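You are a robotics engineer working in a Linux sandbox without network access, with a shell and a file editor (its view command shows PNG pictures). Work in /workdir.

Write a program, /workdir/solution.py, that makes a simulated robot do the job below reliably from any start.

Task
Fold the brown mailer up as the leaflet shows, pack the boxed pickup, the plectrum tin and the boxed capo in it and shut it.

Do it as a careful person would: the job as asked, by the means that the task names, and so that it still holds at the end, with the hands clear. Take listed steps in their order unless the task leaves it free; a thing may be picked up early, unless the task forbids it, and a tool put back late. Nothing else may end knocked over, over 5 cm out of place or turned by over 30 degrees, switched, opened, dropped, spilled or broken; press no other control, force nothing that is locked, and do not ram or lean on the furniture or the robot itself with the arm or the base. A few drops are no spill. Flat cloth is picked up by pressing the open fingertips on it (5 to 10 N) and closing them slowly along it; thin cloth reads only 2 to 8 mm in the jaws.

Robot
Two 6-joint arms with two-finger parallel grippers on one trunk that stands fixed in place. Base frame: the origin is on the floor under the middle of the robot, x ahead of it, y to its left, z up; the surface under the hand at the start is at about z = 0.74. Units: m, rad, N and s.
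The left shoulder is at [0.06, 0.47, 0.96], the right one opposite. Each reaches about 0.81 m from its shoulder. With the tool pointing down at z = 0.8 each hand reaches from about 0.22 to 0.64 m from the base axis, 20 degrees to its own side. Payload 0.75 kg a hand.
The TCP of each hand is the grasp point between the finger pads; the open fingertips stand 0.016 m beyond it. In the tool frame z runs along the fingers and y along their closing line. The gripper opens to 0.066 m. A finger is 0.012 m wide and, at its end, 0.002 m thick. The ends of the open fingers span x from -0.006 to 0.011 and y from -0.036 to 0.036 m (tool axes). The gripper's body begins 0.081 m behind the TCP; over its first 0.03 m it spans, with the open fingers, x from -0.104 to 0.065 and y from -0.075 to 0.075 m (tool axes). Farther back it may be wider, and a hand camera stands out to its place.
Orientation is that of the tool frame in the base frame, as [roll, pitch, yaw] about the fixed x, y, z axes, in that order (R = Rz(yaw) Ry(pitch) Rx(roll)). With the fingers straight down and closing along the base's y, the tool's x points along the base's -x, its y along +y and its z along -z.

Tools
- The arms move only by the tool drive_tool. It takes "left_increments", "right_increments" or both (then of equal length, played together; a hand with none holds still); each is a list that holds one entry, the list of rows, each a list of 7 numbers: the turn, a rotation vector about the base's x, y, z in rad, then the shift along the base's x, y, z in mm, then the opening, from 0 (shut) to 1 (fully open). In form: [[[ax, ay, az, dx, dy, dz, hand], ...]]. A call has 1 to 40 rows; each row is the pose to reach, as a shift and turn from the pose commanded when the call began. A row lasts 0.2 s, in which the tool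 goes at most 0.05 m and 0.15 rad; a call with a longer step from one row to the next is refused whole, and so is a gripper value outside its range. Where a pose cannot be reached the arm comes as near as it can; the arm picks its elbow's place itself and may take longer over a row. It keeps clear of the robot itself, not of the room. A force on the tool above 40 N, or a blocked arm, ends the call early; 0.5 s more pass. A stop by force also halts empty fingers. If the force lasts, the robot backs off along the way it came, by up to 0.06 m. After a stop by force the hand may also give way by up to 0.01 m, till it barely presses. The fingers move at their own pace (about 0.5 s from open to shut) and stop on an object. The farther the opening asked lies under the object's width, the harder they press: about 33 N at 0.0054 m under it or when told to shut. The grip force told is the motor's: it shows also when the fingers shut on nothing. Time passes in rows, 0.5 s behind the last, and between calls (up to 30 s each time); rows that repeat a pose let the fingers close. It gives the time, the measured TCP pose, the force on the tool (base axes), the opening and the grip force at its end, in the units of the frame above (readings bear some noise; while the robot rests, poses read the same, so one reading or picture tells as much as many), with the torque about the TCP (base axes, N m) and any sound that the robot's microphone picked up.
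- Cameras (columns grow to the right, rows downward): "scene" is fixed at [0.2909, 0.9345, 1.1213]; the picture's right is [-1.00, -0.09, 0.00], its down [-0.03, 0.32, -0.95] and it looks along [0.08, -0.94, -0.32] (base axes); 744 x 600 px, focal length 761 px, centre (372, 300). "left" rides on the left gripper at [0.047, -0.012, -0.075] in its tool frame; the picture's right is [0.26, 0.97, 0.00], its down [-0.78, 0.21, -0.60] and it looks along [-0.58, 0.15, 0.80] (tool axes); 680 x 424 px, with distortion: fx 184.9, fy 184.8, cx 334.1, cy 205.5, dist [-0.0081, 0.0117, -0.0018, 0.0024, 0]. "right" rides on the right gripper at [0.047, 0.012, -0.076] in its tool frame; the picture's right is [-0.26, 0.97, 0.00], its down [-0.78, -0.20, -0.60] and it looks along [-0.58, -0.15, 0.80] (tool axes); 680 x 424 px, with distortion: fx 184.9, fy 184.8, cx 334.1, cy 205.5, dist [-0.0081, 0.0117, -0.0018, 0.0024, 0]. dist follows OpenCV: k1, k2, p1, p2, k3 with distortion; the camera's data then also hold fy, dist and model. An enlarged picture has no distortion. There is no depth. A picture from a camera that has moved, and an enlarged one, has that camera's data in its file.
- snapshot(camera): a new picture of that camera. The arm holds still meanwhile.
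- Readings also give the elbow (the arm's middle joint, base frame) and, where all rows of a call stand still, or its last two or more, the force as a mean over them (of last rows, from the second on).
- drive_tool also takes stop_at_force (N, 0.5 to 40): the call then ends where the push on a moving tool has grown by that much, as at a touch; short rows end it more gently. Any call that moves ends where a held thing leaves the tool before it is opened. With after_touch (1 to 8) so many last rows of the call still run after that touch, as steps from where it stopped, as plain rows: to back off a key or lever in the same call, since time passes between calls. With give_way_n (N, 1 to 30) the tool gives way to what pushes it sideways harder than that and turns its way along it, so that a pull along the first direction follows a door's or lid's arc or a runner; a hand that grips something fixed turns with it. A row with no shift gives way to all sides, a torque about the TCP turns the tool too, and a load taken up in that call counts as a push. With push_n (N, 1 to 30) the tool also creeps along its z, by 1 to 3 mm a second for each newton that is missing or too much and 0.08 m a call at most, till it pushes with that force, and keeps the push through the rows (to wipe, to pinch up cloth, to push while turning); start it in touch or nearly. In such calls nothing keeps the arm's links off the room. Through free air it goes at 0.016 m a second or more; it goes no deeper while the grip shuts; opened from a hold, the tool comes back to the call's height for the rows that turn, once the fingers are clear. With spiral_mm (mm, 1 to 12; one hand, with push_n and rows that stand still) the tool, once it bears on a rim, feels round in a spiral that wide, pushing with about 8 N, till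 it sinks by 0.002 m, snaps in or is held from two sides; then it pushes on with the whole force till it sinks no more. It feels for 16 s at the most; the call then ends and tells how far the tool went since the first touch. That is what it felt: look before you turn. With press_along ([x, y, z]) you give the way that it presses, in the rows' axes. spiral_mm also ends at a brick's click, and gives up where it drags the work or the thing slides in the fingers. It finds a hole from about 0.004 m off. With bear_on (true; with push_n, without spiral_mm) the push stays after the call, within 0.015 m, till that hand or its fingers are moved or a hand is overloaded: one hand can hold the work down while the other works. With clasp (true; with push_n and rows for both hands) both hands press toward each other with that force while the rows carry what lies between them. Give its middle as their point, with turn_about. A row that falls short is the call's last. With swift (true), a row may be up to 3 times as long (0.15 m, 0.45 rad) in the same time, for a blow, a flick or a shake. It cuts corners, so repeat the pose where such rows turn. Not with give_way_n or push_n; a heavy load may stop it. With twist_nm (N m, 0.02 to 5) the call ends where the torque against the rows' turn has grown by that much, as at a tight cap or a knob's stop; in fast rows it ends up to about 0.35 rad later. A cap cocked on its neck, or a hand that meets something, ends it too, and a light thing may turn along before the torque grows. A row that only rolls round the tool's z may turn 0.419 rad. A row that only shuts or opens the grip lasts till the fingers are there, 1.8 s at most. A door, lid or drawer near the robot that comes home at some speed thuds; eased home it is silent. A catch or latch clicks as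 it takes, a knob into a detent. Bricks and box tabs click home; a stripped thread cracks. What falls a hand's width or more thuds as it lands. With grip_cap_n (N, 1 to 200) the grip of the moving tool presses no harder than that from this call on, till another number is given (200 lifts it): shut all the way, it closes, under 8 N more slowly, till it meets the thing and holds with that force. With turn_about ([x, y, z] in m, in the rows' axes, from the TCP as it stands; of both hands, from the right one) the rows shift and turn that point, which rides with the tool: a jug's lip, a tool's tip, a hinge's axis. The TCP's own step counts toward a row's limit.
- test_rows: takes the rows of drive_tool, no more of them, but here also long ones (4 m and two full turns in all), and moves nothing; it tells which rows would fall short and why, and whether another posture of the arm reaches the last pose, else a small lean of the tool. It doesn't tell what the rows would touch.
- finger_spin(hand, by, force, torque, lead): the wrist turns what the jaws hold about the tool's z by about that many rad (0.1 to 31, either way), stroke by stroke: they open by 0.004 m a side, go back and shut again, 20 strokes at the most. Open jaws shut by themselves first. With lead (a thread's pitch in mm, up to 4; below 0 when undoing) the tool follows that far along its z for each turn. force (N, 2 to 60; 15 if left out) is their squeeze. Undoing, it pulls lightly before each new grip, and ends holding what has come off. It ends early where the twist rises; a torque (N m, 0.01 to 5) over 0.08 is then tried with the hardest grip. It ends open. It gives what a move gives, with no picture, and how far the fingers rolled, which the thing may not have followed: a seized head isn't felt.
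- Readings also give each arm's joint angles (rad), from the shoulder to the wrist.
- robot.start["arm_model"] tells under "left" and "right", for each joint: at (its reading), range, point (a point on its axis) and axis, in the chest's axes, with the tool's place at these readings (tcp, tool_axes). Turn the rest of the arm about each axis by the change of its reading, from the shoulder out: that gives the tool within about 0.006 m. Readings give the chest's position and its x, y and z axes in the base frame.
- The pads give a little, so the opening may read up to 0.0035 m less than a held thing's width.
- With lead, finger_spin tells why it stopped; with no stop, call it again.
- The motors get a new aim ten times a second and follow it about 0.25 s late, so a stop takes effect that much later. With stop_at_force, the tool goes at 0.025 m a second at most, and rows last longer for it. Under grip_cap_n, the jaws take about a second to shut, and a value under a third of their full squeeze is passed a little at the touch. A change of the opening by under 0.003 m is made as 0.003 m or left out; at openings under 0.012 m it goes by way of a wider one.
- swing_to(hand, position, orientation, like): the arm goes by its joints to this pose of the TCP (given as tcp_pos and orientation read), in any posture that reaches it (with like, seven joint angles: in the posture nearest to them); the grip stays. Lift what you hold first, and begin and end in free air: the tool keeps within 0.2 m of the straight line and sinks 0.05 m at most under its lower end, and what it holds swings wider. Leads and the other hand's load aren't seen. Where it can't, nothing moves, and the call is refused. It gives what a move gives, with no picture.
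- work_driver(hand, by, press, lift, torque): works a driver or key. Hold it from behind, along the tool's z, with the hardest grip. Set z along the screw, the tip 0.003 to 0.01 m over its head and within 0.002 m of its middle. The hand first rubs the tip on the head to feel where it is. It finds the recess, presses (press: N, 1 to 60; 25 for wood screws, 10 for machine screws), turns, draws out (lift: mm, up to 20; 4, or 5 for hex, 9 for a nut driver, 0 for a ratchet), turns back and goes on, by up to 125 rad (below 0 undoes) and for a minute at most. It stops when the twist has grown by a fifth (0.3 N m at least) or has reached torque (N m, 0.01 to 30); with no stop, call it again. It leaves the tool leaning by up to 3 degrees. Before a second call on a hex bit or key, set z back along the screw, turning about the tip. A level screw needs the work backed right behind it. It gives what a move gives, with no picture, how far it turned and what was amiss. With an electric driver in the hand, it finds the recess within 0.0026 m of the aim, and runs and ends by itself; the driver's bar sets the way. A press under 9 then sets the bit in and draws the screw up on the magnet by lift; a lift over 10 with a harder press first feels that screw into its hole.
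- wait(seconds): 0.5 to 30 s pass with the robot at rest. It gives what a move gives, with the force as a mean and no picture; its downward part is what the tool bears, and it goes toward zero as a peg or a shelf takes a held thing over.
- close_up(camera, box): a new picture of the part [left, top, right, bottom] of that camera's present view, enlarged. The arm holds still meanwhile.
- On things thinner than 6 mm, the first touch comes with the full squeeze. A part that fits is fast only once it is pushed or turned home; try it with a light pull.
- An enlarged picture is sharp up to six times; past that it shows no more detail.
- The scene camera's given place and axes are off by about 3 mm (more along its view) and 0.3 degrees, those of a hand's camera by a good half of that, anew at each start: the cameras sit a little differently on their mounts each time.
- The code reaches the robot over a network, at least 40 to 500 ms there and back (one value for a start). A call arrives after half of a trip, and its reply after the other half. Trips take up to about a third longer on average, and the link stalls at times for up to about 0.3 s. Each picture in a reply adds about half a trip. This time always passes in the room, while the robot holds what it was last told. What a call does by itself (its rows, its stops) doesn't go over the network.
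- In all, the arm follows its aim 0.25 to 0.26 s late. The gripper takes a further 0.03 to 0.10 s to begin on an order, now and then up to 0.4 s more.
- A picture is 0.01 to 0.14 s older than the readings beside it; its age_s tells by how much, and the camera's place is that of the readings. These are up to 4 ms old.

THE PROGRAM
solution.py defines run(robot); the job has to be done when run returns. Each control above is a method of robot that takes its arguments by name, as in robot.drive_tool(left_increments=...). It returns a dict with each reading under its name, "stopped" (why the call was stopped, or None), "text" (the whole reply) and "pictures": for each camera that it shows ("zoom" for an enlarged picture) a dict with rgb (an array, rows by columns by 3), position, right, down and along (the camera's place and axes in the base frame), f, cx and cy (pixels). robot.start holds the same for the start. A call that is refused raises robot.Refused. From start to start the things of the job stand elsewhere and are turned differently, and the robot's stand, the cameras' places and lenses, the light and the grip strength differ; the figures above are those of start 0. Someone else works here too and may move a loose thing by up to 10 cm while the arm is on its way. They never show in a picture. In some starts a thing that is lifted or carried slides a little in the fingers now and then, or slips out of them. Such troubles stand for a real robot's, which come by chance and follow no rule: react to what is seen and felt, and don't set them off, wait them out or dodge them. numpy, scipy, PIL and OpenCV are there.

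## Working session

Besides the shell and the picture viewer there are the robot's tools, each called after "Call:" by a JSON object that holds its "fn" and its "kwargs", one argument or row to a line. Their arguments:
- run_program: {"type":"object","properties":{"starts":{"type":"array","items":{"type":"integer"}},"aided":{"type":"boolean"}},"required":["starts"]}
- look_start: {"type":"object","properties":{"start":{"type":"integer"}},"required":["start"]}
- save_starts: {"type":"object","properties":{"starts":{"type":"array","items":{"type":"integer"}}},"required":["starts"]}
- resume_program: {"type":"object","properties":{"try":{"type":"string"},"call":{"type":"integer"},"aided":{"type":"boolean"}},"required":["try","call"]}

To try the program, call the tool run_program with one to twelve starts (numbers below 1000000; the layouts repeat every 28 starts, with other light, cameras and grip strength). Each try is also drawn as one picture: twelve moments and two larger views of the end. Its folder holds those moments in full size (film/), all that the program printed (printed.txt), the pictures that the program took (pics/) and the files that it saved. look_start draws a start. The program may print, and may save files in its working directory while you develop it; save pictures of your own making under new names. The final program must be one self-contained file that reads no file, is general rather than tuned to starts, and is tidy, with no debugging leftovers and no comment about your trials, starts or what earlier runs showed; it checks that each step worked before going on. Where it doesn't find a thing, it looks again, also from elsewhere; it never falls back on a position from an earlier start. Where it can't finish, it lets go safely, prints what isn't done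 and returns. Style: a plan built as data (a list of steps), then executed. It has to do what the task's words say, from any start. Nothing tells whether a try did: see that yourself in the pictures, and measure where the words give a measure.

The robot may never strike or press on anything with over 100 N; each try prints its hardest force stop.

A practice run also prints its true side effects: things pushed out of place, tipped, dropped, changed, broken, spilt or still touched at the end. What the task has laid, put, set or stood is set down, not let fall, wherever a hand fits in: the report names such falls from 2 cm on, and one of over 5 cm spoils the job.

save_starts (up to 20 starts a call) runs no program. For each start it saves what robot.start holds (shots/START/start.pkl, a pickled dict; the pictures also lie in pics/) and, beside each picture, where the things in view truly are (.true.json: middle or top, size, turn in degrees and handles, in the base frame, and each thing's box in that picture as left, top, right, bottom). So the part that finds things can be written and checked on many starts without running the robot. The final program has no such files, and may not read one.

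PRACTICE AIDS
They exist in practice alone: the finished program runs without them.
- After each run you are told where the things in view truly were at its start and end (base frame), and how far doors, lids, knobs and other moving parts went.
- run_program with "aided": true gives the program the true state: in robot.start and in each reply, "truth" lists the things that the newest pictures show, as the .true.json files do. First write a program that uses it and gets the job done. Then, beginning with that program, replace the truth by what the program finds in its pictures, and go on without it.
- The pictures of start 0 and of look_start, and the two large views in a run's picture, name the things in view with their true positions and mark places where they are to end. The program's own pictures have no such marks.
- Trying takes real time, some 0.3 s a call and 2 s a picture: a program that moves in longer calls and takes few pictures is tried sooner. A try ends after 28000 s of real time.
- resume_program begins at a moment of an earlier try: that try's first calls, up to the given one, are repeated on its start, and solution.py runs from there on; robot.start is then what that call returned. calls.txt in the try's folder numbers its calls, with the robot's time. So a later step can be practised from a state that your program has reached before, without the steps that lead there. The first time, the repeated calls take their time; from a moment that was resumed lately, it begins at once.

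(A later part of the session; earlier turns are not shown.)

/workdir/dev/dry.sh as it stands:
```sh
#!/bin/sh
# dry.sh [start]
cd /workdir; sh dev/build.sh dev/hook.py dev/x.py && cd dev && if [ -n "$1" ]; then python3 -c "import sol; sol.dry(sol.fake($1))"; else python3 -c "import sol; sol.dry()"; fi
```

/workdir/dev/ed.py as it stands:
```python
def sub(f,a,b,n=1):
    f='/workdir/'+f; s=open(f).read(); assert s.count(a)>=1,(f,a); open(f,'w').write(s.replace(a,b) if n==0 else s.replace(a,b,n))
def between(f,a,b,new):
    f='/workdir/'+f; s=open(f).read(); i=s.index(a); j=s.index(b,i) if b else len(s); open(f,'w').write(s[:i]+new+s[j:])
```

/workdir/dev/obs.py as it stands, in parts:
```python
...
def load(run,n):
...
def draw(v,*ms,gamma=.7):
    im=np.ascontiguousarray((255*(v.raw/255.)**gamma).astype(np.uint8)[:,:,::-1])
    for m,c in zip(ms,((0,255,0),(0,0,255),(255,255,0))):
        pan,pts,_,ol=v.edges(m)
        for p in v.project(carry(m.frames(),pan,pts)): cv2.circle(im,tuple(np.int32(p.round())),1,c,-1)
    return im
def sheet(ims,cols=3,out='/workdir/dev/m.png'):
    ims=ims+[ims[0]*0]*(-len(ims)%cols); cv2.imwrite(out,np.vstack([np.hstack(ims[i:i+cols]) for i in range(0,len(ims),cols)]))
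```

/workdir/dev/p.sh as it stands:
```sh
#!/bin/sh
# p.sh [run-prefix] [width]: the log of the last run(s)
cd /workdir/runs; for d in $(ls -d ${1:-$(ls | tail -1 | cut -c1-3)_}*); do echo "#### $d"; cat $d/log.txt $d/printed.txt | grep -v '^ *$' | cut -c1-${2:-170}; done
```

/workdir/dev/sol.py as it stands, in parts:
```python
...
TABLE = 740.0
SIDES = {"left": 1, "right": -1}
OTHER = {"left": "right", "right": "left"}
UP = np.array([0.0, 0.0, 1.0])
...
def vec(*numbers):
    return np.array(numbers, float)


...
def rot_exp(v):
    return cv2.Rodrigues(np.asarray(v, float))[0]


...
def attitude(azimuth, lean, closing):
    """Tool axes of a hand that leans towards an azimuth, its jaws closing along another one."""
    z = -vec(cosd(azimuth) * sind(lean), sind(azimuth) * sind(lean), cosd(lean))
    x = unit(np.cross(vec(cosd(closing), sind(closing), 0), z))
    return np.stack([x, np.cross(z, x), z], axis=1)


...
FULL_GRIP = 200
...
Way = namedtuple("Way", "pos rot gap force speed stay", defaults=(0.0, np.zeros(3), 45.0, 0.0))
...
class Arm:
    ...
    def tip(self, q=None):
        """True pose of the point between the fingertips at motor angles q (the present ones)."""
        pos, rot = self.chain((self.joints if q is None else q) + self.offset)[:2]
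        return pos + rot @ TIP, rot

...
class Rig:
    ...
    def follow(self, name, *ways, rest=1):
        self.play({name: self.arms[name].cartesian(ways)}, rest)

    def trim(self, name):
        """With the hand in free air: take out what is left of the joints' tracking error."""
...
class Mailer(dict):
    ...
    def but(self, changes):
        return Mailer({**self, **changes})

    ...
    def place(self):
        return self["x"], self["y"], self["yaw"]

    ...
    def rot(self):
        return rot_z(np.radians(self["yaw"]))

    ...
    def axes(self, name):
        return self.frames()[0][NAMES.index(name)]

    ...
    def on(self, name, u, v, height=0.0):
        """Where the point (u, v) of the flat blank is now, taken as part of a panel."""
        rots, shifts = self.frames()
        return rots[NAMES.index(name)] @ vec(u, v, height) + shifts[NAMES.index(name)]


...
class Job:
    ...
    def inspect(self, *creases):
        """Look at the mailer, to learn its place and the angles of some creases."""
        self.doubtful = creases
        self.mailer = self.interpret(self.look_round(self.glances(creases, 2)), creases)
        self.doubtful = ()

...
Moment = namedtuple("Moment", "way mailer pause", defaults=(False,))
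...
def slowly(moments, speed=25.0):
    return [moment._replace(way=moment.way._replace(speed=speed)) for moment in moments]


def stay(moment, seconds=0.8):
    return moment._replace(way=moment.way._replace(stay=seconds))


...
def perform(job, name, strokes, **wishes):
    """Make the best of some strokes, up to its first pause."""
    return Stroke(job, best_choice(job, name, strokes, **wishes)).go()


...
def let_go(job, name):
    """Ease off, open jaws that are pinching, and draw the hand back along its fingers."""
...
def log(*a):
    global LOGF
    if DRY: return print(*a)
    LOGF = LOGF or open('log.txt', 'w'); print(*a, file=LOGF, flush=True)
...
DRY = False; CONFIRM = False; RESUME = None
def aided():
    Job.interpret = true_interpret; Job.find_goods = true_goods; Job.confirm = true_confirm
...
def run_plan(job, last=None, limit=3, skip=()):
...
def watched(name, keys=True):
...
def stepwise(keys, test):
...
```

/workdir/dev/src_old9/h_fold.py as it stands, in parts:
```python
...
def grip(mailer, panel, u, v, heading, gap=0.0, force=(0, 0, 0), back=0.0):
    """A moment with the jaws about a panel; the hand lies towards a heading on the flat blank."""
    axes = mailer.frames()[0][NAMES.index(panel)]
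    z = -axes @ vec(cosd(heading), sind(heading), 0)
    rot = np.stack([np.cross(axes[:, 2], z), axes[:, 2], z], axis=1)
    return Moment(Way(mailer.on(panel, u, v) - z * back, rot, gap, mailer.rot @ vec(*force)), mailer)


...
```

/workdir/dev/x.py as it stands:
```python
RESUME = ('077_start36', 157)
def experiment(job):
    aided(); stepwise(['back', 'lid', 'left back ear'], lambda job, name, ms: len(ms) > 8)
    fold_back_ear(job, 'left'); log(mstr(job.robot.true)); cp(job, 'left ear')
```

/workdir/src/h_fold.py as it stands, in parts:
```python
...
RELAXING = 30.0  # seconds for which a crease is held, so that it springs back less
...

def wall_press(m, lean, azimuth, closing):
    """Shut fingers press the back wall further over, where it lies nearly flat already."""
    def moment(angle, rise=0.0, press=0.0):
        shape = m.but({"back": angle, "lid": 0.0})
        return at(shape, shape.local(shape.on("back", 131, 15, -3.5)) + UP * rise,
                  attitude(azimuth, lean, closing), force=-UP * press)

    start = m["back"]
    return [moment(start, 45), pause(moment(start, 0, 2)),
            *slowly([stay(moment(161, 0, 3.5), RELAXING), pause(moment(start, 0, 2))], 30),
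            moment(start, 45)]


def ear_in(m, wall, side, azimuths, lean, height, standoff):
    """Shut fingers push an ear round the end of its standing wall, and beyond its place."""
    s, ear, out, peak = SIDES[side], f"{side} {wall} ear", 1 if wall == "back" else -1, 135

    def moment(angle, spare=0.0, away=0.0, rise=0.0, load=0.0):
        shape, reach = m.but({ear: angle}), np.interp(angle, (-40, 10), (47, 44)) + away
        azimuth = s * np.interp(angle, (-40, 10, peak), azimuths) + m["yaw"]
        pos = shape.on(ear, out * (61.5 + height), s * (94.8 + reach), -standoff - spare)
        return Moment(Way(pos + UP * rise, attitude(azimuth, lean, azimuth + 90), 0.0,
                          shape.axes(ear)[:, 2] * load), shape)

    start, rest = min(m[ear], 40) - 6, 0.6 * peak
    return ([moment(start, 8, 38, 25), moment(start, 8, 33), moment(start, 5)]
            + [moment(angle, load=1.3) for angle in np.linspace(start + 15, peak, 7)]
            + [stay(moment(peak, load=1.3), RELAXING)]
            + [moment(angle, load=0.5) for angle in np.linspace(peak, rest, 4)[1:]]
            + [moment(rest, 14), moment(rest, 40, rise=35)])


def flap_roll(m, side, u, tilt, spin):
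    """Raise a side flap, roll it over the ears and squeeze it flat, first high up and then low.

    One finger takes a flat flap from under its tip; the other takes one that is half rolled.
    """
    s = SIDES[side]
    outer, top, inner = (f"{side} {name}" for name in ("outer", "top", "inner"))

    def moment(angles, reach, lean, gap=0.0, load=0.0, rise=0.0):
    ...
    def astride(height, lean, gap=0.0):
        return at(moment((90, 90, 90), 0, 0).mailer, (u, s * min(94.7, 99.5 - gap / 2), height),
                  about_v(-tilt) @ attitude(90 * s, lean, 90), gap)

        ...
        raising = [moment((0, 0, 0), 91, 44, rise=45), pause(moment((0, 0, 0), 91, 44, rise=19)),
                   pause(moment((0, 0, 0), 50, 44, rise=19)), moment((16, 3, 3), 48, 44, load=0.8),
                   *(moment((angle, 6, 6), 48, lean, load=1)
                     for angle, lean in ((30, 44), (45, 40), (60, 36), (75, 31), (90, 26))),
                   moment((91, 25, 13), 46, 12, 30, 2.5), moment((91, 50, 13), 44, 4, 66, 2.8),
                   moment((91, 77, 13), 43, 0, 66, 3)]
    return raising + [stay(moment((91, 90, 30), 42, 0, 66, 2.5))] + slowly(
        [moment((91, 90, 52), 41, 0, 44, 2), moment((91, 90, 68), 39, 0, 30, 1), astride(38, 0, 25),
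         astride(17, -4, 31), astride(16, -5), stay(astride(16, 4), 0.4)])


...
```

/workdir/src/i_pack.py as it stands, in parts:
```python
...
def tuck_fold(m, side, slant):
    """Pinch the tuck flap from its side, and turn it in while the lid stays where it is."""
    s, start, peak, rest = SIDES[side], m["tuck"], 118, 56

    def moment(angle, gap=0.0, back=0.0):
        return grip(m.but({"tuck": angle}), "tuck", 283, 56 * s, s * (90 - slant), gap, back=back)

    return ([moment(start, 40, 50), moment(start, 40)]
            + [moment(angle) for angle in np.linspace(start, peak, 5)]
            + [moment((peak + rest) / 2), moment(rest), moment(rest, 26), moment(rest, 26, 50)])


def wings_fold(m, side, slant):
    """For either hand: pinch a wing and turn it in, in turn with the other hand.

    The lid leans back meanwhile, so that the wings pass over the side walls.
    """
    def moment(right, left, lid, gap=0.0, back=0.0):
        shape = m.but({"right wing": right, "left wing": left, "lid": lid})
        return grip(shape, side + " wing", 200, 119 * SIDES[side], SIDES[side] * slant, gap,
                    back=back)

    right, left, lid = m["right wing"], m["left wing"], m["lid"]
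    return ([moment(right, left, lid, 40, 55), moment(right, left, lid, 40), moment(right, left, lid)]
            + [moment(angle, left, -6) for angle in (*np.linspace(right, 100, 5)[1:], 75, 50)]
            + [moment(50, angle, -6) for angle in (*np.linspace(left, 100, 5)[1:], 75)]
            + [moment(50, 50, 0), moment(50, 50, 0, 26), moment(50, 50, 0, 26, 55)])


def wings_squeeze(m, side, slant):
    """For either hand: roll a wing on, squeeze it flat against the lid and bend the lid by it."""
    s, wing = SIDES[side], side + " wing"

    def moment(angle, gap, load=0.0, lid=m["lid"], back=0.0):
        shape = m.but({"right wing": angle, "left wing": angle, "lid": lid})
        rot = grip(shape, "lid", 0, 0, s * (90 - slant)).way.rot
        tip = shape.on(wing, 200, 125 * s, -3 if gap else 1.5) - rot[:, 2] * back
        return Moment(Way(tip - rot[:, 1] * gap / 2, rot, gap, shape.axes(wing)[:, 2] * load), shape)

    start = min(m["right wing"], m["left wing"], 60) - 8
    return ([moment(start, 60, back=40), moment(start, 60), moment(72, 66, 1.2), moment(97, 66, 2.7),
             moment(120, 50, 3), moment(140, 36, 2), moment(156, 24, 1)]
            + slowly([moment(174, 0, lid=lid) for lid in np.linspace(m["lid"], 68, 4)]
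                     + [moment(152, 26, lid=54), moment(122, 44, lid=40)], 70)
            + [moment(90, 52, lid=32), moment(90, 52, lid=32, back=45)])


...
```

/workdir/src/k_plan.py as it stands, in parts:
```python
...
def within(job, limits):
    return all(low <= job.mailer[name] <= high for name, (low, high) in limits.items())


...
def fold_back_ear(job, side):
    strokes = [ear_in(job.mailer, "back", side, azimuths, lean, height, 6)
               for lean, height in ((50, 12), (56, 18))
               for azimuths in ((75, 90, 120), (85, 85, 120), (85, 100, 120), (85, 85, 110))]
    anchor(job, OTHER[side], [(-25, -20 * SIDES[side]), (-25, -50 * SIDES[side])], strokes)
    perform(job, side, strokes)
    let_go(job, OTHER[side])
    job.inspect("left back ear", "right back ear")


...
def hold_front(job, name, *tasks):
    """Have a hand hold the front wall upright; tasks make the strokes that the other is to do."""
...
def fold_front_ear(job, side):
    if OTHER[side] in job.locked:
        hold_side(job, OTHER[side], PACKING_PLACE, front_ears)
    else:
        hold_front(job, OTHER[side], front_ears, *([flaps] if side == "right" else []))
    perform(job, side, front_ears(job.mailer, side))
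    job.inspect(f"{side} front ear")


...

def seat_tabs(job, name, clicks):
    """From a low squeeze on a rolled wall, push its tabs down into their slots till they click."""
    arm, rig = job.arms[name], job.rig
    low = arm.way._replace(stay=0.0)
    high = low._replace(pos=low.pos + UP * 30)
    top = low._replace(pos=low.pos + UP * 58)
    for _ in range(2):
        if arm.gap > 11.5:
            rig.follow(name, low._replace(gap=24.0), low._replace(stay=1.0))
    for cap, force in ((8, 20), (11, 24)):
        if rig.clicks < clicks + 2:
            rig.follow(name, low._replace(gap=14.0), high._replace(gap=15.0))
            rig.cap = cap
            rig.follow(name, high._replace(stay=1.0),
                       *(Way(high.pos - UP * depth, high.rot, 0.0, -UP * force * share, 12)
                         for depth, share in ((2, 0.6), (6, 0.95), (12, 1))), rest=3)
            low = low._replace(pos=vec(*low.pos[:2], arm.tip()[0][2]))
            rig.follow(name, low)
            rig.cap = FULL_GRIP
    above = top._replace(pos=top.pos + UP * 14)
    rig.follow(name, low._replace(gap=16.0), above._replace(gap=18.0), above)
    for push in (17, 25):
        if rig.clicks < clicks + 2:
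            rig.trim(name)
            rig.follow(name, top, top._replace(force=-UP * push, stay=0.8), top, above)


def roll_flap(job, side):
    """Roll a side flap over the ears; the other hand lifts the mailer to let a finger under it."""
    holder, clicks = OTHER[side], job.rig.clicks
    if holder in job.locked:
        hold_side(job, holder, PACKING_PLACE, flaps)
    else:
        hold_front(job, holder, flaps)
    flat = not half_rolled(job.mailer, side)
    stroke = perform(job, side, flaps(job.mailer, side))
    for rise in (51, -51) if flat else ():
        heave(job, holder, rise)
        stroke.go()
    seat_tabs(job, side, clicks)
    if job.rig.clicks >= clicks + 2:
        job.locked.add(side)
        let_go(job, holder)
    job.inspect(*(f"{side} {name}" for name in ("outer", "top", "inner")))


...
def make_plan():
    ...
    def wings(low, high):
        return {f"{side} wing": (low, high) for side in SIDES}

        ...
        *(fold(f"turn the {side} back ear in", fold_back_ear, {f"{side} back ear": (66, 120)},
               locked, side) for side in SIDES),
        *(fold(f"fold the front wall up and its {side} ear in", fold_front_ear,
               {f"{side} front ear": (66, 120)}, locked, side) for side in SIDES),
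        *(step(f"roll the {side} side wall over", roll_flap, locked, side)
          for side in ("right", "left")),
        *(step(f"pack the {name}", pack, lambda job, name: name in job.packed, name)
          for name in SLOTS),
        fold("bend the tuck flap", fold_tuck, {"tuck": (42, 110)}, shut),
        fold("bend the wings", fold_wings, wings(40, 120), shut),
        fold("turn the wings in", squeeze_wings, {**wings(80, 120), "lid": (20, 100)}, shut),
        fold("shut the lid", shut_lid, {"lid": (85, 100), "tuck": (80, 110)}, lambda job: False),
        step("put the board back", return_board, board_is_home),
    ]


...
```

```bash
cd /workdir; python3 - <<'P'
import sys; sys.path.insert(0,'dev')
from ed import *
between('src/h_fold.py','def ear_in(','def flap_roll','''def ear_in(m, wall, side, azimuths, lean, height, standoff):
    """Shut fingers push an ear round the end of its standing wall, and beyond its place.

    They sink as they go, since by friction they would otherwise tip the wall outwards.
    """
    s, ear, out, peak = SIDES[side], f"{side} {wall} ear", 1 if wall == "back" else -1, 135

    def moment(angle, spare=0.0, away=0.0, rise=0.0, load=0.0):
        shape, reach = m.but({ear: angle}), np.interp(angle, (-40, 10), (47, 44)) + away
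        azimuth = s * np.interp(angle, (-40, 10, peak), azimuths) + m["yaw"]
        pos = shape.on(ear, out * (61.5 + height), s * (94.8 + reach), -standoff - spare)
        return Moment(Way(vec(*pos[:2], TABLE + height + rise), attitude(azimuth, lean, azimuth + 90),
                          0.0, shape.axes(ear)[:, 2] * load), shape)

    start, rest = min(m[ear], 40) - 6, 0.6 * peak
    return ([moment(start, 8, 38, 28), moment(start, 8, 33, 6), moment(start, 5, rise=6)]
            + [moment(angle, rise=6 - angle / 45, load=1.3)
               for angle in np.linspace(start + 15, peak, 7)]
            + [stay(moment(peak, rise=3, load=1.3), RELAXING)]
            + [moment(angle, rise=-2, load=0.5) for angle in np.linspace(peak, rest, 4)[1:]]
            + [moment(rest, 14), moment(rest, 40, rise=35)])


''')
sub('src/h_fold.py','astride(17, -4, 31), astride(16, -5), stay(astride(16, 4), 0.4)])','astride(17, -4, 31), astride(16, -4)])')
sub('src/k_plan.py','((50, 12), (56, 18))','((50, 14), (56, 19))')
between('src/k_plan.py','def seat_tabs(','def roll_flap','''def seat_tabs(job, side, clicks):
    """From a low squeeze on a rolled wall, push its tabs down into their slots till they click.

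    Rocking the jaws lifts the tabs over the base, and a light grip drags them down by friction.
    """
    arm, rig, along = job.arms[side], job.rig, job.mailer.rot[:, 0] * SIDES[side]
    low = arm.way
    for rise, cap, force in ((0, 8, 20), (10, 13, 25), (22, 8, 22)):
        if rig.clicks < clicks + 2:
            held = low._replace(pos=low.pos + UP * rise)
            if rise:
                rig.follow(side, held._replace(gap=15.0, stay=0.4), held)
            rig.follow(side, held._replace(rot=rot_exp(along * -0.14) @ low.rot, stay=0.4), held)
            rig.cap = cap
            rig.follow(side, held._replace(stay=0.6),
                       *(Way(held.pos - UP * depth, low.rot, 0.0, -UP * force * share, 12)
                         for depth, share in ((2, 0.6), (6, 0.95), (12, 1))), rest=4)
            there = low._replace(pos=vec(*low.pos[:2], arm.tip()[0][2]))
            rig.follow(side, there, there._replace(gap=15.0))
            rig.cap = FULL_GRIP
    top = Way(low.pos + UP * 58 - np.cross(UP, along) * 2, rot_exp(along * -0.07) @ low.rot)
    above = top._replace(pos=top.pos + UP * 14)
    rig.follow(side, above._replace(gap=18.0), above)
    for push in (17, 25):
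        if rig.clicks < clicks + 2:
            rig.trim(side)
            rig.follow(side, top, top._replace(force=-UP * push, stay=0.8), top, above)


''')
open('dev/x.py','w').write('''RESUME = ('077_start36', 336)
def experiment(job):
    aided(); watched('seat_tabs', lambda side, c: [side + ' ' + k for k in ('outer', 'top', 'inner')] + ['back'])
    run_plan(job, 'roll the left side wall over', 2)
''')
open('dev/flap.py','w').write('''import sys,re,glob
for d in sorted(glob.glob('/workdir/runs/'+sys.argv[1]+'*')):
  side=None; out=['# '+d[-11:]]
  for l in open(d+'/log.txt'):
    l=l.strip()
    if l.startswith('=='):
        side=l.split('roll the ')[-1][0] if 'roll the' in l else None
        if side: out.append('\\n'+side+':')
    elif not side: continue
    elif l.startswith('.'):
        m=re.search(side+r' tip \\[(.*?)\\] want \\[(.*?)\\] gap (\\S+) F \\[(.*?)\\]',l)
        if m: out.append('| w%s g%s F%s'%(m[1].split()[2],m[3].split('/')[0],m[4].split()[2]))
    elif l.startswith('T'): out.append(re.sub(r'[LR]|(x|y|yaw|front)=\\S+|[LR]O=9[01]','',re.sub(r'[LR]O=9[01]','',l[2:])).replace('back=','b').replace('=',''))
    elif 'HEARD' in l: out.append('CLICK')
    elif 'STOP' in l: out.append(l[:70])
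  print(re.sub(' +',' ',' '.join(out)))
''')
P
sh dev/dry.sh
```

```text
== before roll the right side wall over x1 t=0
    336 right -3 at [ -10. -226.   18.] lean 45 az -100 close 100 q345 [ 1.5  0.7 -1. ]
== before roll the left side wall over x1 t=87
    336 right 14 at [-25. -95.  42.] lean 25 az 180 close 90 q345 [-0.5  1.1  1.3]
    336 left 14 at [ -5. 226.  18.] lean 44 az 95 close 85 q345 [-1.4  0.8  1.2]
== end t=219
* DONE {} x=397 y=99 back=82 LBE=80 RBE=79 front=88 RFE=83 LFE=79
cpu 2 s, robot 219 s
```

Call:
{"fn": "resume_program", "kwargs": {
  "try": "077_start36",
  "call": 336,
  "aided": true
}}

```text
start 36: the program ran to its end; ended at 1639 s after 167 calls; force stops 0; side effects: wj order board was pushed out of place; wj box front is still touched; picture: runs/079_start36/film.png
truly, at the start (base frame, m): brown mailer middle [0.341, 0.294, 0.741], turned -80.0 degrees; boxed pickup middle [0.458, -0.06, 0.758], turned -18.0 degrees; brown mailer inside top [0.345, 0.295, 0.743], turned -80.0 degrees; plectrum tin middle [0.429, -0.137, 0.756], turned -27.0 degrees; boxed capo middle [0.402, -0.21, 0.756], turned -16.0 degrees; order board middle [0.43, -0.133, 0.744], turned -21.0 degrees; brown mailer back wall middle [0.436, 0.312, 0.741], turned to -0.0 degrees (shut 90.0, open 0.0); brown mailer left back ear middle [0.413, 0.432, 0.741], turned to 0.0 degrees (shut 90.0, open 0.0); brown mailer left outer wall middle [0.316, 0.426, 0.741], turned to 0.0 degrees (shut 90.0, open 0.0); brown mailer lid middle [0.53, 0.329, 0.741], turned to -0.0 degrees (shut 90.0, open 0.0); brown mailer right inner wall middle [0.379, 0.086, 0.741], turned to 0.0 degrees (shut 90.0, open 0.0); brown mailer left lid wing middle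 [0.51, 0.441, 0.741], turned to 0.0 degrees (shut 90.0, open 0.0); brown mailer left wall top middle [0.309, 0.464, 0.741], turned to 0.0 degrees (shut 90.0, open 0.0); brown mailer right back ear middle [0.457, 0.191, 0.741], turned to 0.0 degrees (shut 90.0, open 0.0); brown mailer front wall middle [0.245, 0.277, 0.741], turned to 0.0 degrees (shut 90.0, open 0.0); brown mailer right wall top middle [0.372, 0.124, 0.741], turned to 0.0 degrees (shut 90.0, open 0.0)
truly, at the end (base frame, m): brown mailer middle [0.404, 0.098, 0.741], turned -90.0 degrees; boxed pickup middle [0.39, -0.234, 0.758], turned -17.0 degrees; brown mailer inside top [0.408, 0.098, 0.743], turned -90.0 degrees; plectrum tin middle [0.362, -0.31, 0.756], turned -26.0 degrees; boxed capo middle [0.336, -0.384, 0.756], turned -15.0 degrees; brown mailer front wall middle [0.341, 0.097, 0.777], turned to 87.7 degrees (shut 90.0, open 0.0); brown mailer left front ear middle [0.368, 0.198, 0.777], turned to 79.0 degrees (shut 90.0, open 0.0); brown mailer left back ear middle [0.441, 0.199, 0.778], turned to 76.6 degrees (shut 90.0, open 0.0); brown mailer right front ear middle [0.37, 0.001, 0.777], turned to 85.5 degrees (shut 90.0, open 0.0); brown mailer left outer wall middle [0.404, 0.232, 0.742], turned to 0.1 degrees (shut 90.0, open 0.0); brown mailer back wall middle [0.468, 0.098, 0.777], turned to 85.7 degrees (shut 90.0, open 0.0); brown mailer right inner wall middle [0.405, -0.015, 0.814], turned to 71.1 degrees (shut 90.0, open 0.0); brown mailer lid middle [0.474, 0.098, 0.872], turned to 1.5 degrees (shut 90.0, open 0.0); brown mailer right back ear middle [0.441, 0.003, 0.778], turned to 89.2 degrees (shut 90.0, open 0.0); brown mailer left wall top middle [0.403, 0.271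, 0.742], turned to -0.1 degrees (shut 90.0, open 0.0); brown mailer right outer wall middle [0.405, -0.024, 0.768], turned to 48.0 degrees (shut 90.0, open 0.0)
truly, parts that move: brown mailer back wall turns from 90 (shut) to 0 (open) degrees: -0 at the start, -0 to 99.4 on the way, 85.7 at the end; brown mailer left back ear turns from 90 (shut) to 0 (open) degrees: 0 at the start, -33.8 to 129.6 on the way, 76.6 at the end; brown mailer left outer wall turns from 90 (shut) to 0 (open) degrees: 0 at the start, 0 to 0.5 on the way, 0.1 at the end; brown mailer lid turns from 90 (shut) to 0 (open) degrees: -0 at the start, -0 to 2.5 on the way, 1.5 at the end; brown mailer right inner wall turns from 90 (shut) to 0 (open) degrees: 0 at the start, -1.2 to 118.8 on the way, 71.1 at the end; brown mailer left lid wing turns from 90 (shut) to 0 (open) degrees: 0 at the start, -0.3 to 0.1 on the way, -0.3 at the end; brown mailer left wall top turns from 90 (shut) to 0 (open) degrees: 0 at the start, -0.1 to 1.2 on the way, -0.1 at the end; brown mailer right back ear turns from 90 (shut) to 0 (open) degrees: 0 at the start, -34.2 to 150.2 on the way, 89.2 at the end
* gave up: roll the right side wall over {'roll the right side wall over': 3} x=404 y=98 back=86 LBE=77 lid=2 RI=71 RBE=89 front=88 RT=40 RFE=86 RO=48 LFE=79
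```

```bash
cd /workdir; python3 dev/flap.py 079; cat runs/079*/printed.txt
```

```text
# 079_start36 
r: | w18 g0.0 F-5 b80 T-0 O0 | w20 g0.0 F3 b80 T-0 O0 | w3 g0.0 F26 b80 I0 T-0 O0 | w4 g14.9 F1 b80 I0 T-0 O0 | w30 g0.0 F-5 b80 I0 T-0 O0 | w29 g0.0 F3 b80 I0 T-0 O0 | w2 g0.0 F25 b80 I0 T-0 O0 | w3 g15.0 F2 b80 I0 T-0 O0 | w42 g0.0 F-6 b80 I0 T-0 O0 | w43 g0.0 F1 b80 I0 T-0 O0 | w2 g0.0 F11 b80 I0 T-0 O0 | w4 g14.9 F3 b80 I0 T-0 O0 | w91 g0.0 F-4 b80 T-0 O0 | w91 g0.0 F3 b80 T-0 O0 | w87 g0.0 F-6 b80 T-0 O0 | w88 g0.0 F-4 b80 T-0 O0 | w89 g0.0 F-6 b80 T-0 O0 
r: | w25 g8.4 F-3 b83 I112 T68 | w24 g8.4 F7 b83 I114 T65 | w3 g9.3 F23 b83 I111 T69 | w3 g15.5 F2 b83 I110 T66 | w28 g8.4 F0 b83 I115 T65 | w27 g8.3 F2 b83 I118 T62 | w5 g9.1 F20 b83 I109 T71 | w3 g15.2 F1 b83 I109 T67 | w38 g8.3 F-2 b83 I117 T63 | w39 g8.3 F1 b83 I119 T61 | w9 g9.6 F10 b83 I115 T65 | w5 g14.7 F0 b83 I112 T66 | w89 g0.0 F-4 b83 I71 T40 O52 | w89 g0.0 F-1 b83 I71 T40 O52 | w90 g0.0 F-4 I71 T40 O50 | w88 g0.0 F-2 b84 I71 T40 O50 | w87 g0.0 F-6 b86 I71 T40 O48
* gave up: roll the right side wall over {'roll the right side wall over': 3} x=404 y=98 back=86 LBE=77 lid=2 RI=71 RBE=89 front=88 RT=40 RFE=86 RO=48 LFE=79
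```

```bash
cd /workdir; python3 - <<'P'
import glob,pickle,re
for r in sorted(glob.glob('runs/07[47]_*')):
    ev=[]
    for l in open(r+'/log.txt'):
        if l.startswith('== CP'):
            w=l.split(); ev.append((int(w[2])+.5,'['+''.join(x[0] for x in w[4:-2])+']'))
    for f in sorted(glob.glob(r+'/obs_*.pkl')):
        d=pickle.load(open(f,'rb'))
        if 'back' in d['fresh'] and d['true']['back']>70: ev.append((int(f[-8:-4]),'%.0f'%d['true']['back']))
    ev.sort(); s=' '.join(e[1] for e in ev); s=s[s.find('[ftbwu'):]; print(r[5:], s[:s.find('[ptp')] if '[ptp' in s else s)
P
```

```text
074_start28 [ftbwu] 79 79 144 87 [ttlbei] 87 87 81 [ttrbei] 81 81 83 [ftfwuailei] 83 83 83 83 83 83 83 83 83 [ftfwuairei] 83 84 84 84 [rtrswo] 84 86 [rtrswo] 84 [rtrswo] 84 []
074_start32 [ftbwu] 78 78 144 88 [ttlbei] 88 88 82 [ttrbei] 82 82 85 [ftfwuailei] 85 [ftfwuailei] 85 [ftfwuailei] 85 []
074_start38 [ftbwu] 78 78 145 87 [ttlbei] 87 87 95 [ttlbei] 95 95 82 [ltbs] 82 82 [ttlbei] 82 82 84 [ttrbei] 84 84 86 [ftfwuailei] 86 86 86 86 87 87 87 87 87 [ftfwuairei] 87 88 88 88 [rtrswo] 88 88 [rtlswo] 88 88 88 88 [rtlswo] [rtlswo] 88 []
074_start41 [ftbwu] 79 79 143 89 [ttlbei] 89 89 89 [ttlbei] 89 89 84 [ttrbei] 84 84 85 [ftfwuailei] 85 [ftfwuailei] 85 [ftfwuailei] 85 []
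074_start47 [ftbwu] 79 79 143 85 [ttlbei] 85 85 83 [ttrbei] 83 83 84 [ftfwuailei] 84 84 84 84 84 [ftfwuailei] 84 [ftfwuailei] 84 []
074_start55 [ftbwu] 78 78 145 90 [ttlbei] 90 90 85 [ttrbei] 85 85 87 [ftfwuailei] 87 [ftfwuailei] 87 [ftfwuailei] 87 []
077_start29 [ftbwu] 78 78 144 88 [ltbs] 88 88 88 [ttlbei] 88 88 86 [ttrbei] 86 86 84 [ftfwuailei] 84 84 84 84 84 84 84 84 [ftfwuairei] 84 85 85 86 [rtrswo] 86 88 [rtlswo] 88 88 88 89 
077_start33 [ftbwu] 79 79 143 93 [ttlbei] 93 93 86 [ltbs] 86 86 [ttlbei] 86 86 81 [ttrbei] 81 81 83 [ftfwuailei] 83 83 83 83 83 83 83 83 83 [ftfwuairei] 83 83 83 83 [rtrswo] 83 88 [rtlswo] 88 88 88 88 [rtlswo] 89 
077_start36 [ftbwu] 79 79 145 94 [ttlbei] 94 94 85 [ltbs] 85 85 [ttlbei] 85 85 82 [ttrbei] 82 82 81 [ftfwuailei] 81 81 81 81 81 81 82 82 82 [ftfwuairei] 82 82 82 82 [rtrswo] 82 86 [rtrswo] 86 87 [rtrswo] 87 87 []
077_start44 [ftbwu] 80 80 144 96 [ttlbei] 96 96 88 []
077_start50 [ftbwu] 78 78 145 94 [ttlbei] 94 94 84 [ltbs] 84 84 [ttlbei] 84 84 83 [ttrbei] 83 83 85 [ftfwuailei] 85 85 85 85 85 85 85 85 85 [ftfwuairei] 85 86 86 86 [rtrswo] 86 88 [rtlswo] 88 88 88 89 
077_start53 [ftbwu] 79 79 144 95 [ttlbei] 95 95 87 [ttlbei] 87 87 87 [ttrbei] 87 87 85 [ftfwuailei] 85 85 85 85 85 85 85 85 [ftfwuairei] 85 86 86 86 [rtrswo] 86 88 [rtlswo] 88 88 88 89 
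```

```bash
cd /workdir; python3 - <<'P'
import sys; sys.path.insert(0,'dev')
from ed import *
sub('src/h_fold.py','''def wall_press(''','''def wall_upright(m, side, slant, angle=90):
    """Pinch a wing, and set the back wall upright by it."""
    def moment(angle, gap=0.0, back=0.0):
        return grip(m.but({"back": angle}), side + " wing", 205, 124 * SIDES[side],
                    SIDES[side] * (90 - slant), gap, back=back)

    return [moment(m["back"], 45, 50), moment(m["back"], 45), moment(m["back"], 12),
            *slowly([stay(moment(angle, 12), 1.5), moment(89, 12)]), moment(89, 45), moment(89, 45, 50)]


def wall_press(''')
between('src/h_fold.py','''    """Shut fingers push an ear round''','''    s, ear, out, peak''','''    """Shut fingers push an ear round the end of its standing wall, and beyond its place."""
''')
between('src/h_fold.py','''    return ([moment(start, 8, 38, 28)''','''            + [moment(rest, 14)''','''    return ([moment(start, 8, 38, 25), moment(start, 8, 33, 3), moment(start, 5, rise=3)]
            + [moment(angle, rise=2, load=1.3) for angle in np.linspace(start + 15, peak, 7)]
            + [stay(moment(peak, rise=1, load=1.3), RELAXING)]
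            + [moment(angle, load=0.5) for angle in np.linspace(peak, rest, 4)[1:]]
''')
open('dev/x.py','w').write('''RESUME = ('077_start36', 336)
def experiment(job):
    aided(); watched('seat_tabs', lambda side, c: [side + ' ' + k for k in ('outer', 'top', 'inner')] + ['back'])
    job.inspect('back', 'front', 'lid')
    stepwise(['back', 'lid'], lambda job, name, ms: len(ms) == 6)
    for angle in (93, 96):
        if job.mailer['back'] < 88 or DRY:
            perform(job, 'right', [wall_upright(job.mailer, 'right', slant, angle) for slant in (20, 30, 10, 45)]); job.inspect('back', 'lid')
    stepwise([], lambda *a: False)
    run_plan(job, 'roll the left side wall over', 2)
''')
P
sh dev/dry.sh
```

```text
    336 right 15 at [  79. -124.  144.] lean 70 az -87 close 0 q345 [1.4 1.1 1.1]
    336 right 15 at [  62. -124.  145.] lean 70 az -90 close 0 q345 [1.5 1.1 0.9]
== before roll the right side wall over x1 t=86
    336 right -3 at [ -10. -226.   18.] lean 45 az -100 close 100 q345 [ 1.5  0.7 -1. ]
== before roll the left side wall over x1 t=177
    336 right 14 at [-25. -95.  42.] lean 25 az 180 close 90 q345 [-0.5  1.1  1.3]
    336 left 8 at [ -5. 226.  18.] lean 44 az 95 close 85 q345 [-1.4  0.8  1.2]
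== end t=307
* DONE {} x=397 y=99 back=82 LBE=80 RBE=79 front=88 RFE=83 LFE=79
cpu 3 s, robot 307 s
```

Call:
{"fn": "resume_program", "kwargs": {
  "try": "077_start36",
  "call": 336,
  "aided": true
}}

```text
start 36: the program ran to its end; ended at 1717 s after 181 calls; force stops 0; side effects: wj order board was pushed out of place; picture: runs/080_start36/film.png
truly, at the start (base frame, m): brown mailer middle [0.341, 0.294, 0.741], turned -80.0 degrees; boxed pickup middle [0.458, -0.06, 0.758], turned -18.0 degrees; brown mailer inside top [0.345, 0.295, 0.743], turned -80.0 degrees; plectrum tin middle [0.429, -0.137, 0.756], turned -27.0 degrees; boxed capo middle [0.402, -0.21, 0.756], turned -16.0 degrees; order board middle [0.43, -0.133, 0.744], turned -21.0 degrees; brown mailer back wall middle [0.436, 0.312, 0.741], turned to -0.0 degrees (shut 90.0, open 0.0); brown mailer left back ear middle [0.413, 0.432, 0.741], turned to 0.0 degrees (shut 90.0, open 0.0); brown mailer left outer wall middle [0.316, 0.426, 0.741], turned to 0.0 degrees (shut 90.0, open 0.0); brown mailer lid middle [0.53, 0.329, 0.741], turned to -0.0 degrees (shut 90.0, open 0.0); brown mailer right inner wall middle [0.379, 0.086, 0.741], turned to 0.0 degrees (shut 90.0, open 0.0); brown mailer left lid wing middle [0.51, 0.441, 0.741], turned to 0.0 degrees (shut 90.0, open 0.0); brown mailer left wall top middle [0.309, 0.464, 0.741], turned to 0.0 degrees (shut 90.0, open 0.0); brown mailer right back ear middle [0.457, 0.191, 0.741], turned to 0.0 degrees (shut 90.0, open 0.0); brown mailer front wall middle [0.245, 0.277, 0.741], turned to 0.0 degrees (shut 90.0, open 0.0); brown mailer right wall top middle [0.372, 0.124, 0.741], turned to 0.0 degrees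 (shut 90.0, open 0.0)
truly, at the end (base frame, m): brown mailer middle [0.331, 0.006, 0.741], turned -90.0 degrees; boxed pickup middle [0.392, -0.231, 0.758], turned -18.0 degrees; brown mailer inside top [0.335, 0.006, 0.743], turned -90.0 degrees; plectrum tin middle [0.362, -0.31, 0.756], turned -26.0 degrees; boxed capo middle [0.336, -0.384, 0.756], turned -15.0 degrees
truly, parts that move: brown mailer back wall turns from 90 (shut) to 0 (open) degrees: -0 at the start, -0 to 89.9 on the way, 89.1 at the end; brown mailer left back ear turns from 90 (shut) to 0 (open) degrees: 0 at the start, 0 to 90 on the way, 89.6 at the end; brown mailer left outer wall turns from 90 (shut) to 0 (open) degrees: 0 at the start, 0 to 90.3 on the way, 89.7 at the end; brown mailer lid turns from 90 (shut) to 0 (open) degrees: -0 at the start, -0 to 1.6 on the way, 1.6 at the end; brown mailer right inner wall turns from 90 (shut) to 0 (open) degrees: 0 at the start, -0.3 to 110.4 on the way, 99.6 at the end; brown mailer left lid wing turns from 90 (shut) to 0 (open) degrees: 0 at the start, -0.3 to 0 on the way, -0.3 at the end; brown mailer left wall top turns from 90 (shut) to 0 (open) degrees: 0 at the start, 0 to 79.8 on the way, 79.7 at the end; brown mailer right back ear turns from 90 (shut) to 0 (open) degrees: 0 at the start, 0 to 90.2 on the way, 89.6 at the end
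* DONE {} x=331 y=6 back=89 LBE=90 LO=90 lid=2 RI=100 LT=80 RBE=90 front=89 RT=80 RFE=90 RO=90 LFE=90 LI=100
```

```bash
cd /workdir; sh dev/p.sh 080 150 | head -40 | sed 's/l tip.*r tip/r/' | tr -s ' '; python3 dev/flap.py 080
```

```text
#### 080_start36
 look 342 front=1 back=80 lid=1 x=393 y=79 yaw=2 unseen [] moved [-13. -24.6 1.7] fit [ 1.7 -0.2 -0.6] z 0
 342 right 15 at [ 85. -124. 143.] lean 70 az -87 close 0 q345 [1.4 1.2 1.1]
 . 345 r tip [ 85 -121 145] want [ 85 -124 143] gap 44.5/45 F [-7 -5 3] l tip [-52 44 36] want [-50 38 40] gap 0.0/0 F [ 0 0 -1]
 T x=385 y=76 yaw=2 back=80 lid=1
 . 347 r tip [ 87 -121 145] want [ 85 -124 143] gap 11.7/12 F [-5 -3 2] l tip [-52 44 36] want [-50 38 40] gap 0.0/0 F [0 0 0]
 T x=385 y=76 yaw=2 back=80 lid=1
 . 349 r tip [ 54 -124 145] want [ 53 -124 145] gap 11.7/12 F [ 7 3 -6] l tip [-52 44 37] want [-50 38 40] gap 0.0/0 F [ 0 -1 -1]
 T x=384 y=76 yaw=1 back=90 lid=1
 . 351 r tip [ 64 -123 147] want [ 63 -124 145] gap 11.7/12 F [-8 -3 2] l tip [-52 44 37] want [-50 38 40] gap 0.0/0 F [0 0 1]
 T x=384 y=76 yaw=1 back=89 lid=1
 . 353 r tip [ 64 -123 147] want [ 63 -124 145] gap 44.5/45 F [-7 -4 2] l tip [-52 44 37] want [-50 38 40] gap 0.0/0 F [ 0 0 -1]
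 T x=384 y=76 yaw=1 back=89 lid=1
 . 355 r tip [ 65 -170 162] want [ 63 -171 162] gap 44.5/45 F [ 9 6 -7] l tip [-52 44 37] want [-50 38 40] gap 0.0/0 F [ 0 0 -1]
 T x=384 y=76 yaw=1 back=89 lid=1
 look 362 back=89 lid=1 x=392 y=79 yaw=1 unseen [] moved [-2.7 0.2 -0.4] fit [2.5 2.3 0.2] z 0
== CP 362 before lay the blank square x1 t=1153
 364 left 8 at [ 0. 135. 5.] lean 45 az 142 close 52 q345 [-0.1 -0.4 0.1]
 367 right -1 at [ 0. -205. 3.] lean 20 az -136 close 134 q345 [-0. 0.5 -0.1]
 look 381 x=402 y=95 yaw=-1 unseen [] moved [-3.4 -5.4 -0.5] fit [ 2. 0.9 -0.4] z 0
== CP 381 before fold the front wall up and its left ear in x1 t=1220
 381 right 11 at [-45. -30. 5.] lean 30 az -68 close 22 q345 [0.5 1. 1.8]
 384 left 15 at [-82. 128. 3.] lean 6 az 90 close 90 q345 [-0.2 0.6 -0.5]
 look 394 LFE=33 x=402 y=93 yaw=-1 unseen [] moved [-2. -2.9 0.4] fit [ 0.6 1.3 -0.6] z 0
 394 left 6 at [-106. 109. 19.] lean 48 az 117 close 90 q345 [-2.4 0.8 1.8]
 look 404 front=62 LFE=34 x=407 y=94 yaw=-3 unseen [] moved [ 4.4 -0.3 -1.4] fit [3.1 1.7 0.1] z 2
 404 right 7 at [-80. -50. 35.] lean 37 az -135 close -180 q345 [-0.8 0.5 0.2]
 look 416 front=89 LFE=33 RFE=1 x=411 y=96 yaw=0 unseen [] moved [ 5.6 -4.4 0.5] fit [ 0.3 1.6 -0.5] z 0
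 416 left 2 at [-55. 141. 43.] lean 12 az 135 close 45 q345 [-0.1 0.6 0.4]
 look 429 LFE=83 x=411 y=96 yaw=0 unseen [] moved [-0.3 -1.6 0.5] fit [ 0.2 0.7 -0.2] z 0
== CP 429 before fold the front wall up and its right ear in x1 t=1404
 429 left 4 at [-62. 30. 40.] lean 25 az 92 close -180 q345 [-0.6 0.7 -1.7]
 look 441 front=89 LFE=83 RFE=1 x=402 y=101 yaw=-1 unseen [] moved [-3.4 0.6 -0.5] fit [1.9 0.1 0.1] z 0
 441 right 12 at [ -80. -138. 43.] lean 25 az -135 close 135 q345 [-0.3 0.4 0.5]
 look 454 RFE=94 x=402 y=103 yaw=0 unseen [] moved [-1.9 1.9 0.9] fit [ 2.9 1.3 -0.3] z 0
== CP 454 before roll the right side wall over x1 t=1507
 454 right -3 at [ -10. -226. 18.] lean 45 az -100 close 100 q345 [ 1.5 0.7 -1.1]
 . 462 r [ -7 -92 21] want [-10 -95 16] gap 8.5/0 F [ 8 13 2]
 T x=402 y=104 yaw=1 back=86 RI=110 RT=70 RO=90
 . 464 r tip [ -8 -92 20] want [-10 -95 16] gap 8.5/0 F [ -7 -14 6]
# 080_start36 
r: | w21 g8.5 F2 b86 I110 T70 | w20 g8.5 F6 b86 I103 T77 CLICK | w3 g9.3 F27 b88 I100 T80 | w4 g15.5 F3 b88 I100 T80 | w86 g0.0 F-2 b88 I100 T80 
l: | w22 g8.5 F0 b88 T71 I109 | w21 g8.6 F9 b88 T79 I101 CLICK | w2 g9.3 F24 b89 T80 I100 | w3 g15.3 F2 b89 T80 I100 | w88 g0.0 F-5 T80 I100
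```

```bash
cd /workdir; python3 - <<'P'
import sys; sys.path.insert(0,'dev')
from ed import *
sub('src/h_fold.py','def wall_upright(m, side, slant, angle=90):','def wall_upright(m, side, slant):')
sub('src/h_fold.py','''            *slowly([stay(moment(angle, 12), 1.5), moment(89, 12)]), moment(89, 45), moment(89, 45, 50)]''','''            stay(moment(92 if m["back"] < 89 else 86, 12), 1.5), moment(89, 12), moment(89, 45),
            moment(89, 45, 50)]''')
sub('src/k_plan.py','''        hold_front(job, holder, flaps)
    flat =''','''        hold_front(job, holder, flaps)
        if not within(job, {"back": (87.5, 91)}):
            perform(job, side, [wall_upright(job.mailer, side, slant) for slant in (20, 30, 10, 45)])
    flat =''')
sub('src/k_plan.py','job.inspect(f"{side} front ear")','job.inspect(f"{side} front ear", "back")')
sub('src/k_plan.py','''    let_go(job, OTHER[side])
    job.inspect("left back ear", "right back ear")''','''    let_go(job, OTHER[side])
    job.inspect("back", "left back ear", "right back ear")''')
sub('src/i_pack.py','m["tuck"], 118, 56','m["tuck"], 126, 58')
sub('src/i_pack.py','''            + [moment((peak + rest) / 2), moment(rest),''','''            + [stay(moment(peak), RELAXING / 2), moment((peak + rest) / 2), moment(rest),''')
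between('src/i_pack.py','''    right, left, lid = m["right wing"]''','def wings_squeeze','''    right, left, lid, peak, rest = m["right wing"], m["left wing"], m["lid"], 116, 62
    return ([moment(right, left, lid, 40, 55), moment(right, left, lid, 40), moment(right, left, lid)]
            + [moment(angle, left, -6) for angle in np.linspace(right, peak, 5)[1:]]
            + [stay(moment(peak, left, -6), RELAXING / 2), moment(90, left, -6)]
            + [moment(rest, angle, -6) for angle in np.linspace(left, peak, 5)]
            + [stay(moment(rest, peak, -6), RELAXING / 2), moment(rest, 90, -6)]
            + [moment(rest, rest, 0, gap, back) for gap, back in ((0, 0), (26, 0), (26, 55))])


''')
sub('src/k_plan.py','{"tuck": (42, 110)}','{"tuck": (46, 110)}')
sub('src/k_plan.py','wings(40, 120)','wings(50, 120)')
open('dev/x.py','w').write('''CONFIRM = True
def experiment(job):
    aided(); watched('seat_tabs', lambda side, c: [side + ' ' + k for k in ('outer', 'top', 'inner')] + ['front', 'back']); run_plan(job, limit=4)
''')
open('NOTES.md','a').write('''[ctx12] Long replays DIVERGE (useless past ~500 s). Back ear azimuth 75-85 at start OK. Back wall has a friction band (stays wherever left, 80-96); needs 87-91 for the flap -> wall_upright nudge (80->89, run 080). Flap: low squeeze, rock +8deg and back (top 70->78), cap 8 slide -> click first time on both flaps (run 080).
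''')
P
sh dev/dry.sh 2 | tail -22
cd dev; python3 - <<'P'
from obs import *
ims=[]
for run,k in (('077_start29',0),('077_start33',1),('077_start50',2),('077_start53',3),('074_start32',0),('074_start47',0)):
    fs=[int(f[-8:-4]) for f in sorted(glob.glob(f'/workdir/runs/{run}/obs_*.pkl')) if pickle.load(open(f,'rb'))['kind']=='goods']
    d=load(run,fs[min(k,len(fs)-1)]); ims.append(draw(d['V'][0]))
sheet(ims,2)
P
```

```text
    0 right 14 at [-25. -95.  42.] lean 25 az 180 close 90 q345 [-0.5  1.   1.3]
    0 left 10 at [ -5. 226.  18.] lean 44 az 95 close 85 q345 [-1.4  0.8  1.2]
== before pack the pickup x1 t=1109
    0 right 2 at [  88. -286.   13.] lean 16 az 79 close 169 q345 [-0.2  1.2 -0.7]
== before pack the tin x1 t=1167
    0 right -7 at [   7. -274.   14.] lean 16 az -110 close -20 q345 [0.4 0.5 2.1]
== before pack the capo x1 t=1238
    0 right 2 at [ -67. -247.   13.] lean 16 az 81 close 171 q345 [-0.2  1.1 -0.4]
== before bend the tuck flap x1 t=1297
    0 left 6 at [-10.  95.  42.] lean 25 az 180 close 90 q345 [ 0.6  0.8 -1.5]
    0 right 0 at [ 65. -56. 223.] lean 65 az -90 close 0 q345 [1.4 0.9 1.4]
== before bend the wings x1 t=1412
bend the wings: no room for both hands
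== before bend the wings x2 t=1438
bend the wings: no room for both hands
== before bend the wings x3 t=1463
bend the wings: no room for both hands
== before bend the wings x4 t=1485
bend the wings: no room for both hands
== end t=1515
* gave up: bend the wings {'bend the wings': 5} x=307 y=152 yaw=11
cpu 20 s, robot 1515 s
```

View /workdir/dev/m.png

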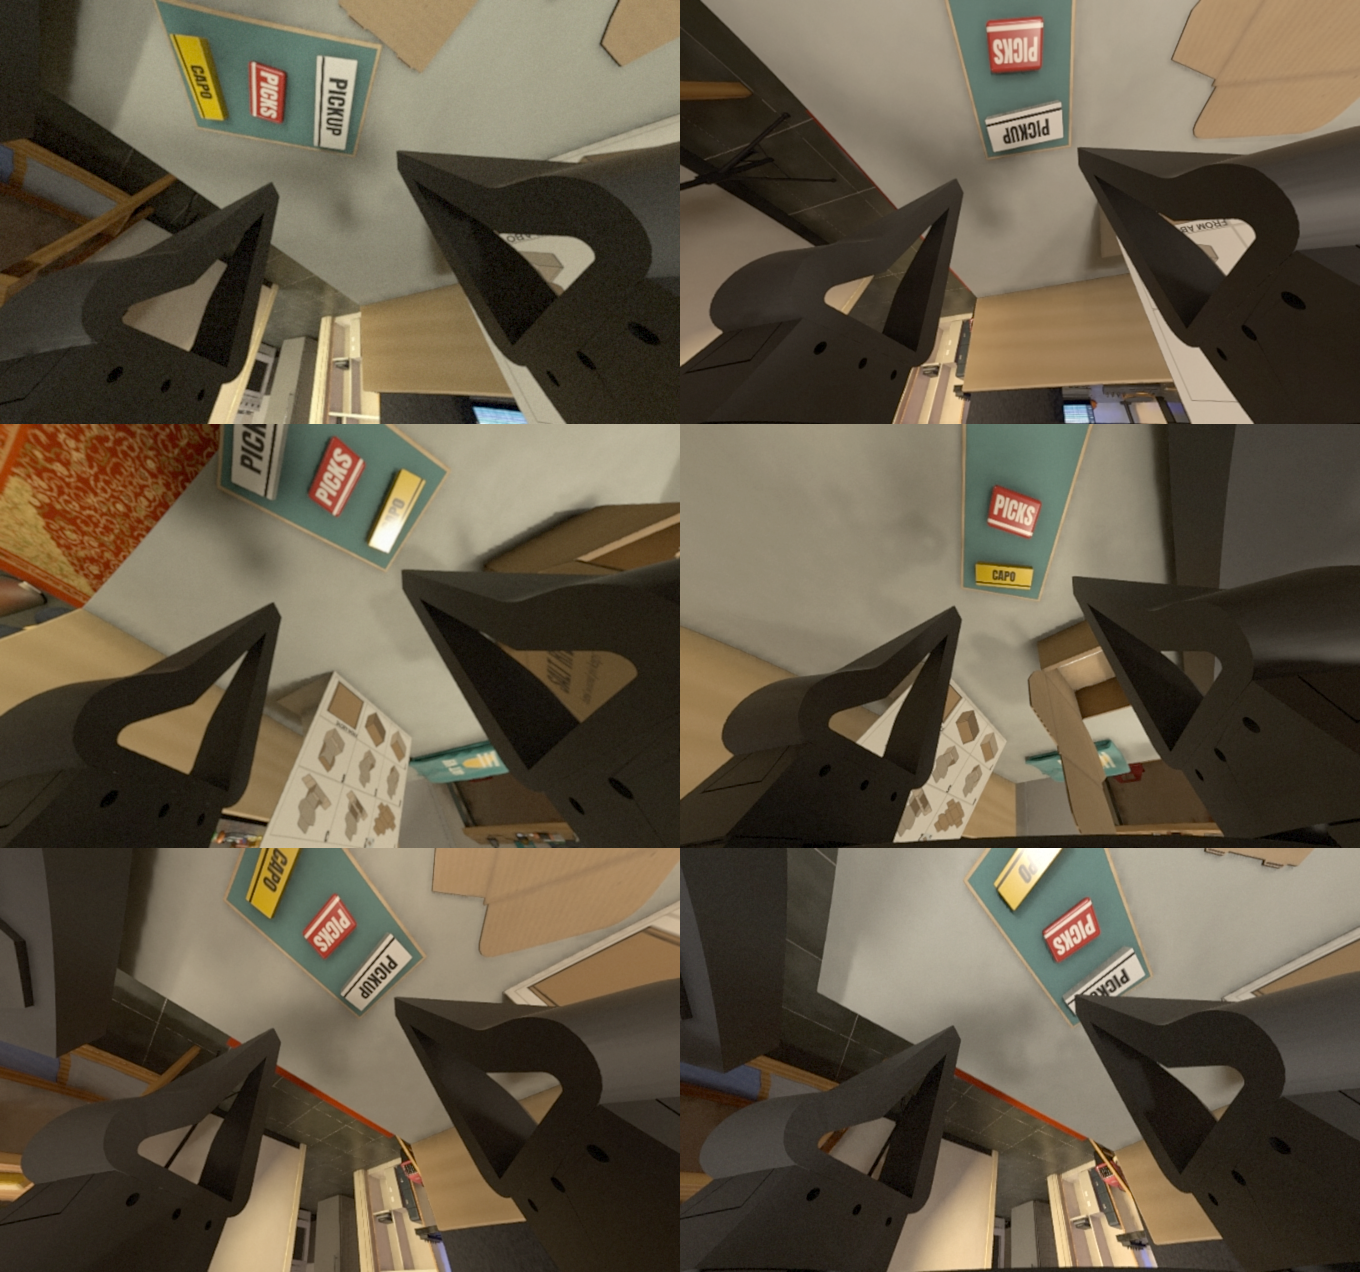

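```bash
cd /workdir/dev; python3 - <<'P'
from obs import *
ims=[]
for run,n in (('077_start29',218),('077_start33',304),('077_start36',373),('077_start53',None)):
    if n is None: n=[int(f[-8:-4]) for f in sorted(glob.glob(f'/workdir/runs/{run}/obs_*.pkl')) if 'left wing' in pickle.load(open(f,'rb'))['focus']][-1]
    d=load(run,n); row=[draw(v,d['T']) for v in d['V']]
    s=cv2.imdecode(d['scenes'][0]['picture']['rgb'],1)[:,:,::-1]; s=(255*(s/255.)**.7).astype(np.uint8)
    row.append(cv2.resize(s,(526,424))); ims.append(np.hstack(row))
cv2.imwrite('m.png',cv2.resize(np.vstack(ims),None,fx=.85,fy=.85,interpolation=cv2.INTER_AREA)); print({k:v for k,v in d['scenes'][0]['picture'].items() if k!='rgb'})
P
```

```text
{'position': array([0.3, 0.9, 1.1]), 'right': array([-1. , -0.1,  0. ]), 'down': array([-0. ,  0.3, -0.9]), 'along': array([ 0.1, -0.9, -0.3]), 'f': 648.7, 'cx': 372.0, 'cy': 300.0, 'age_s': 0.074}
```

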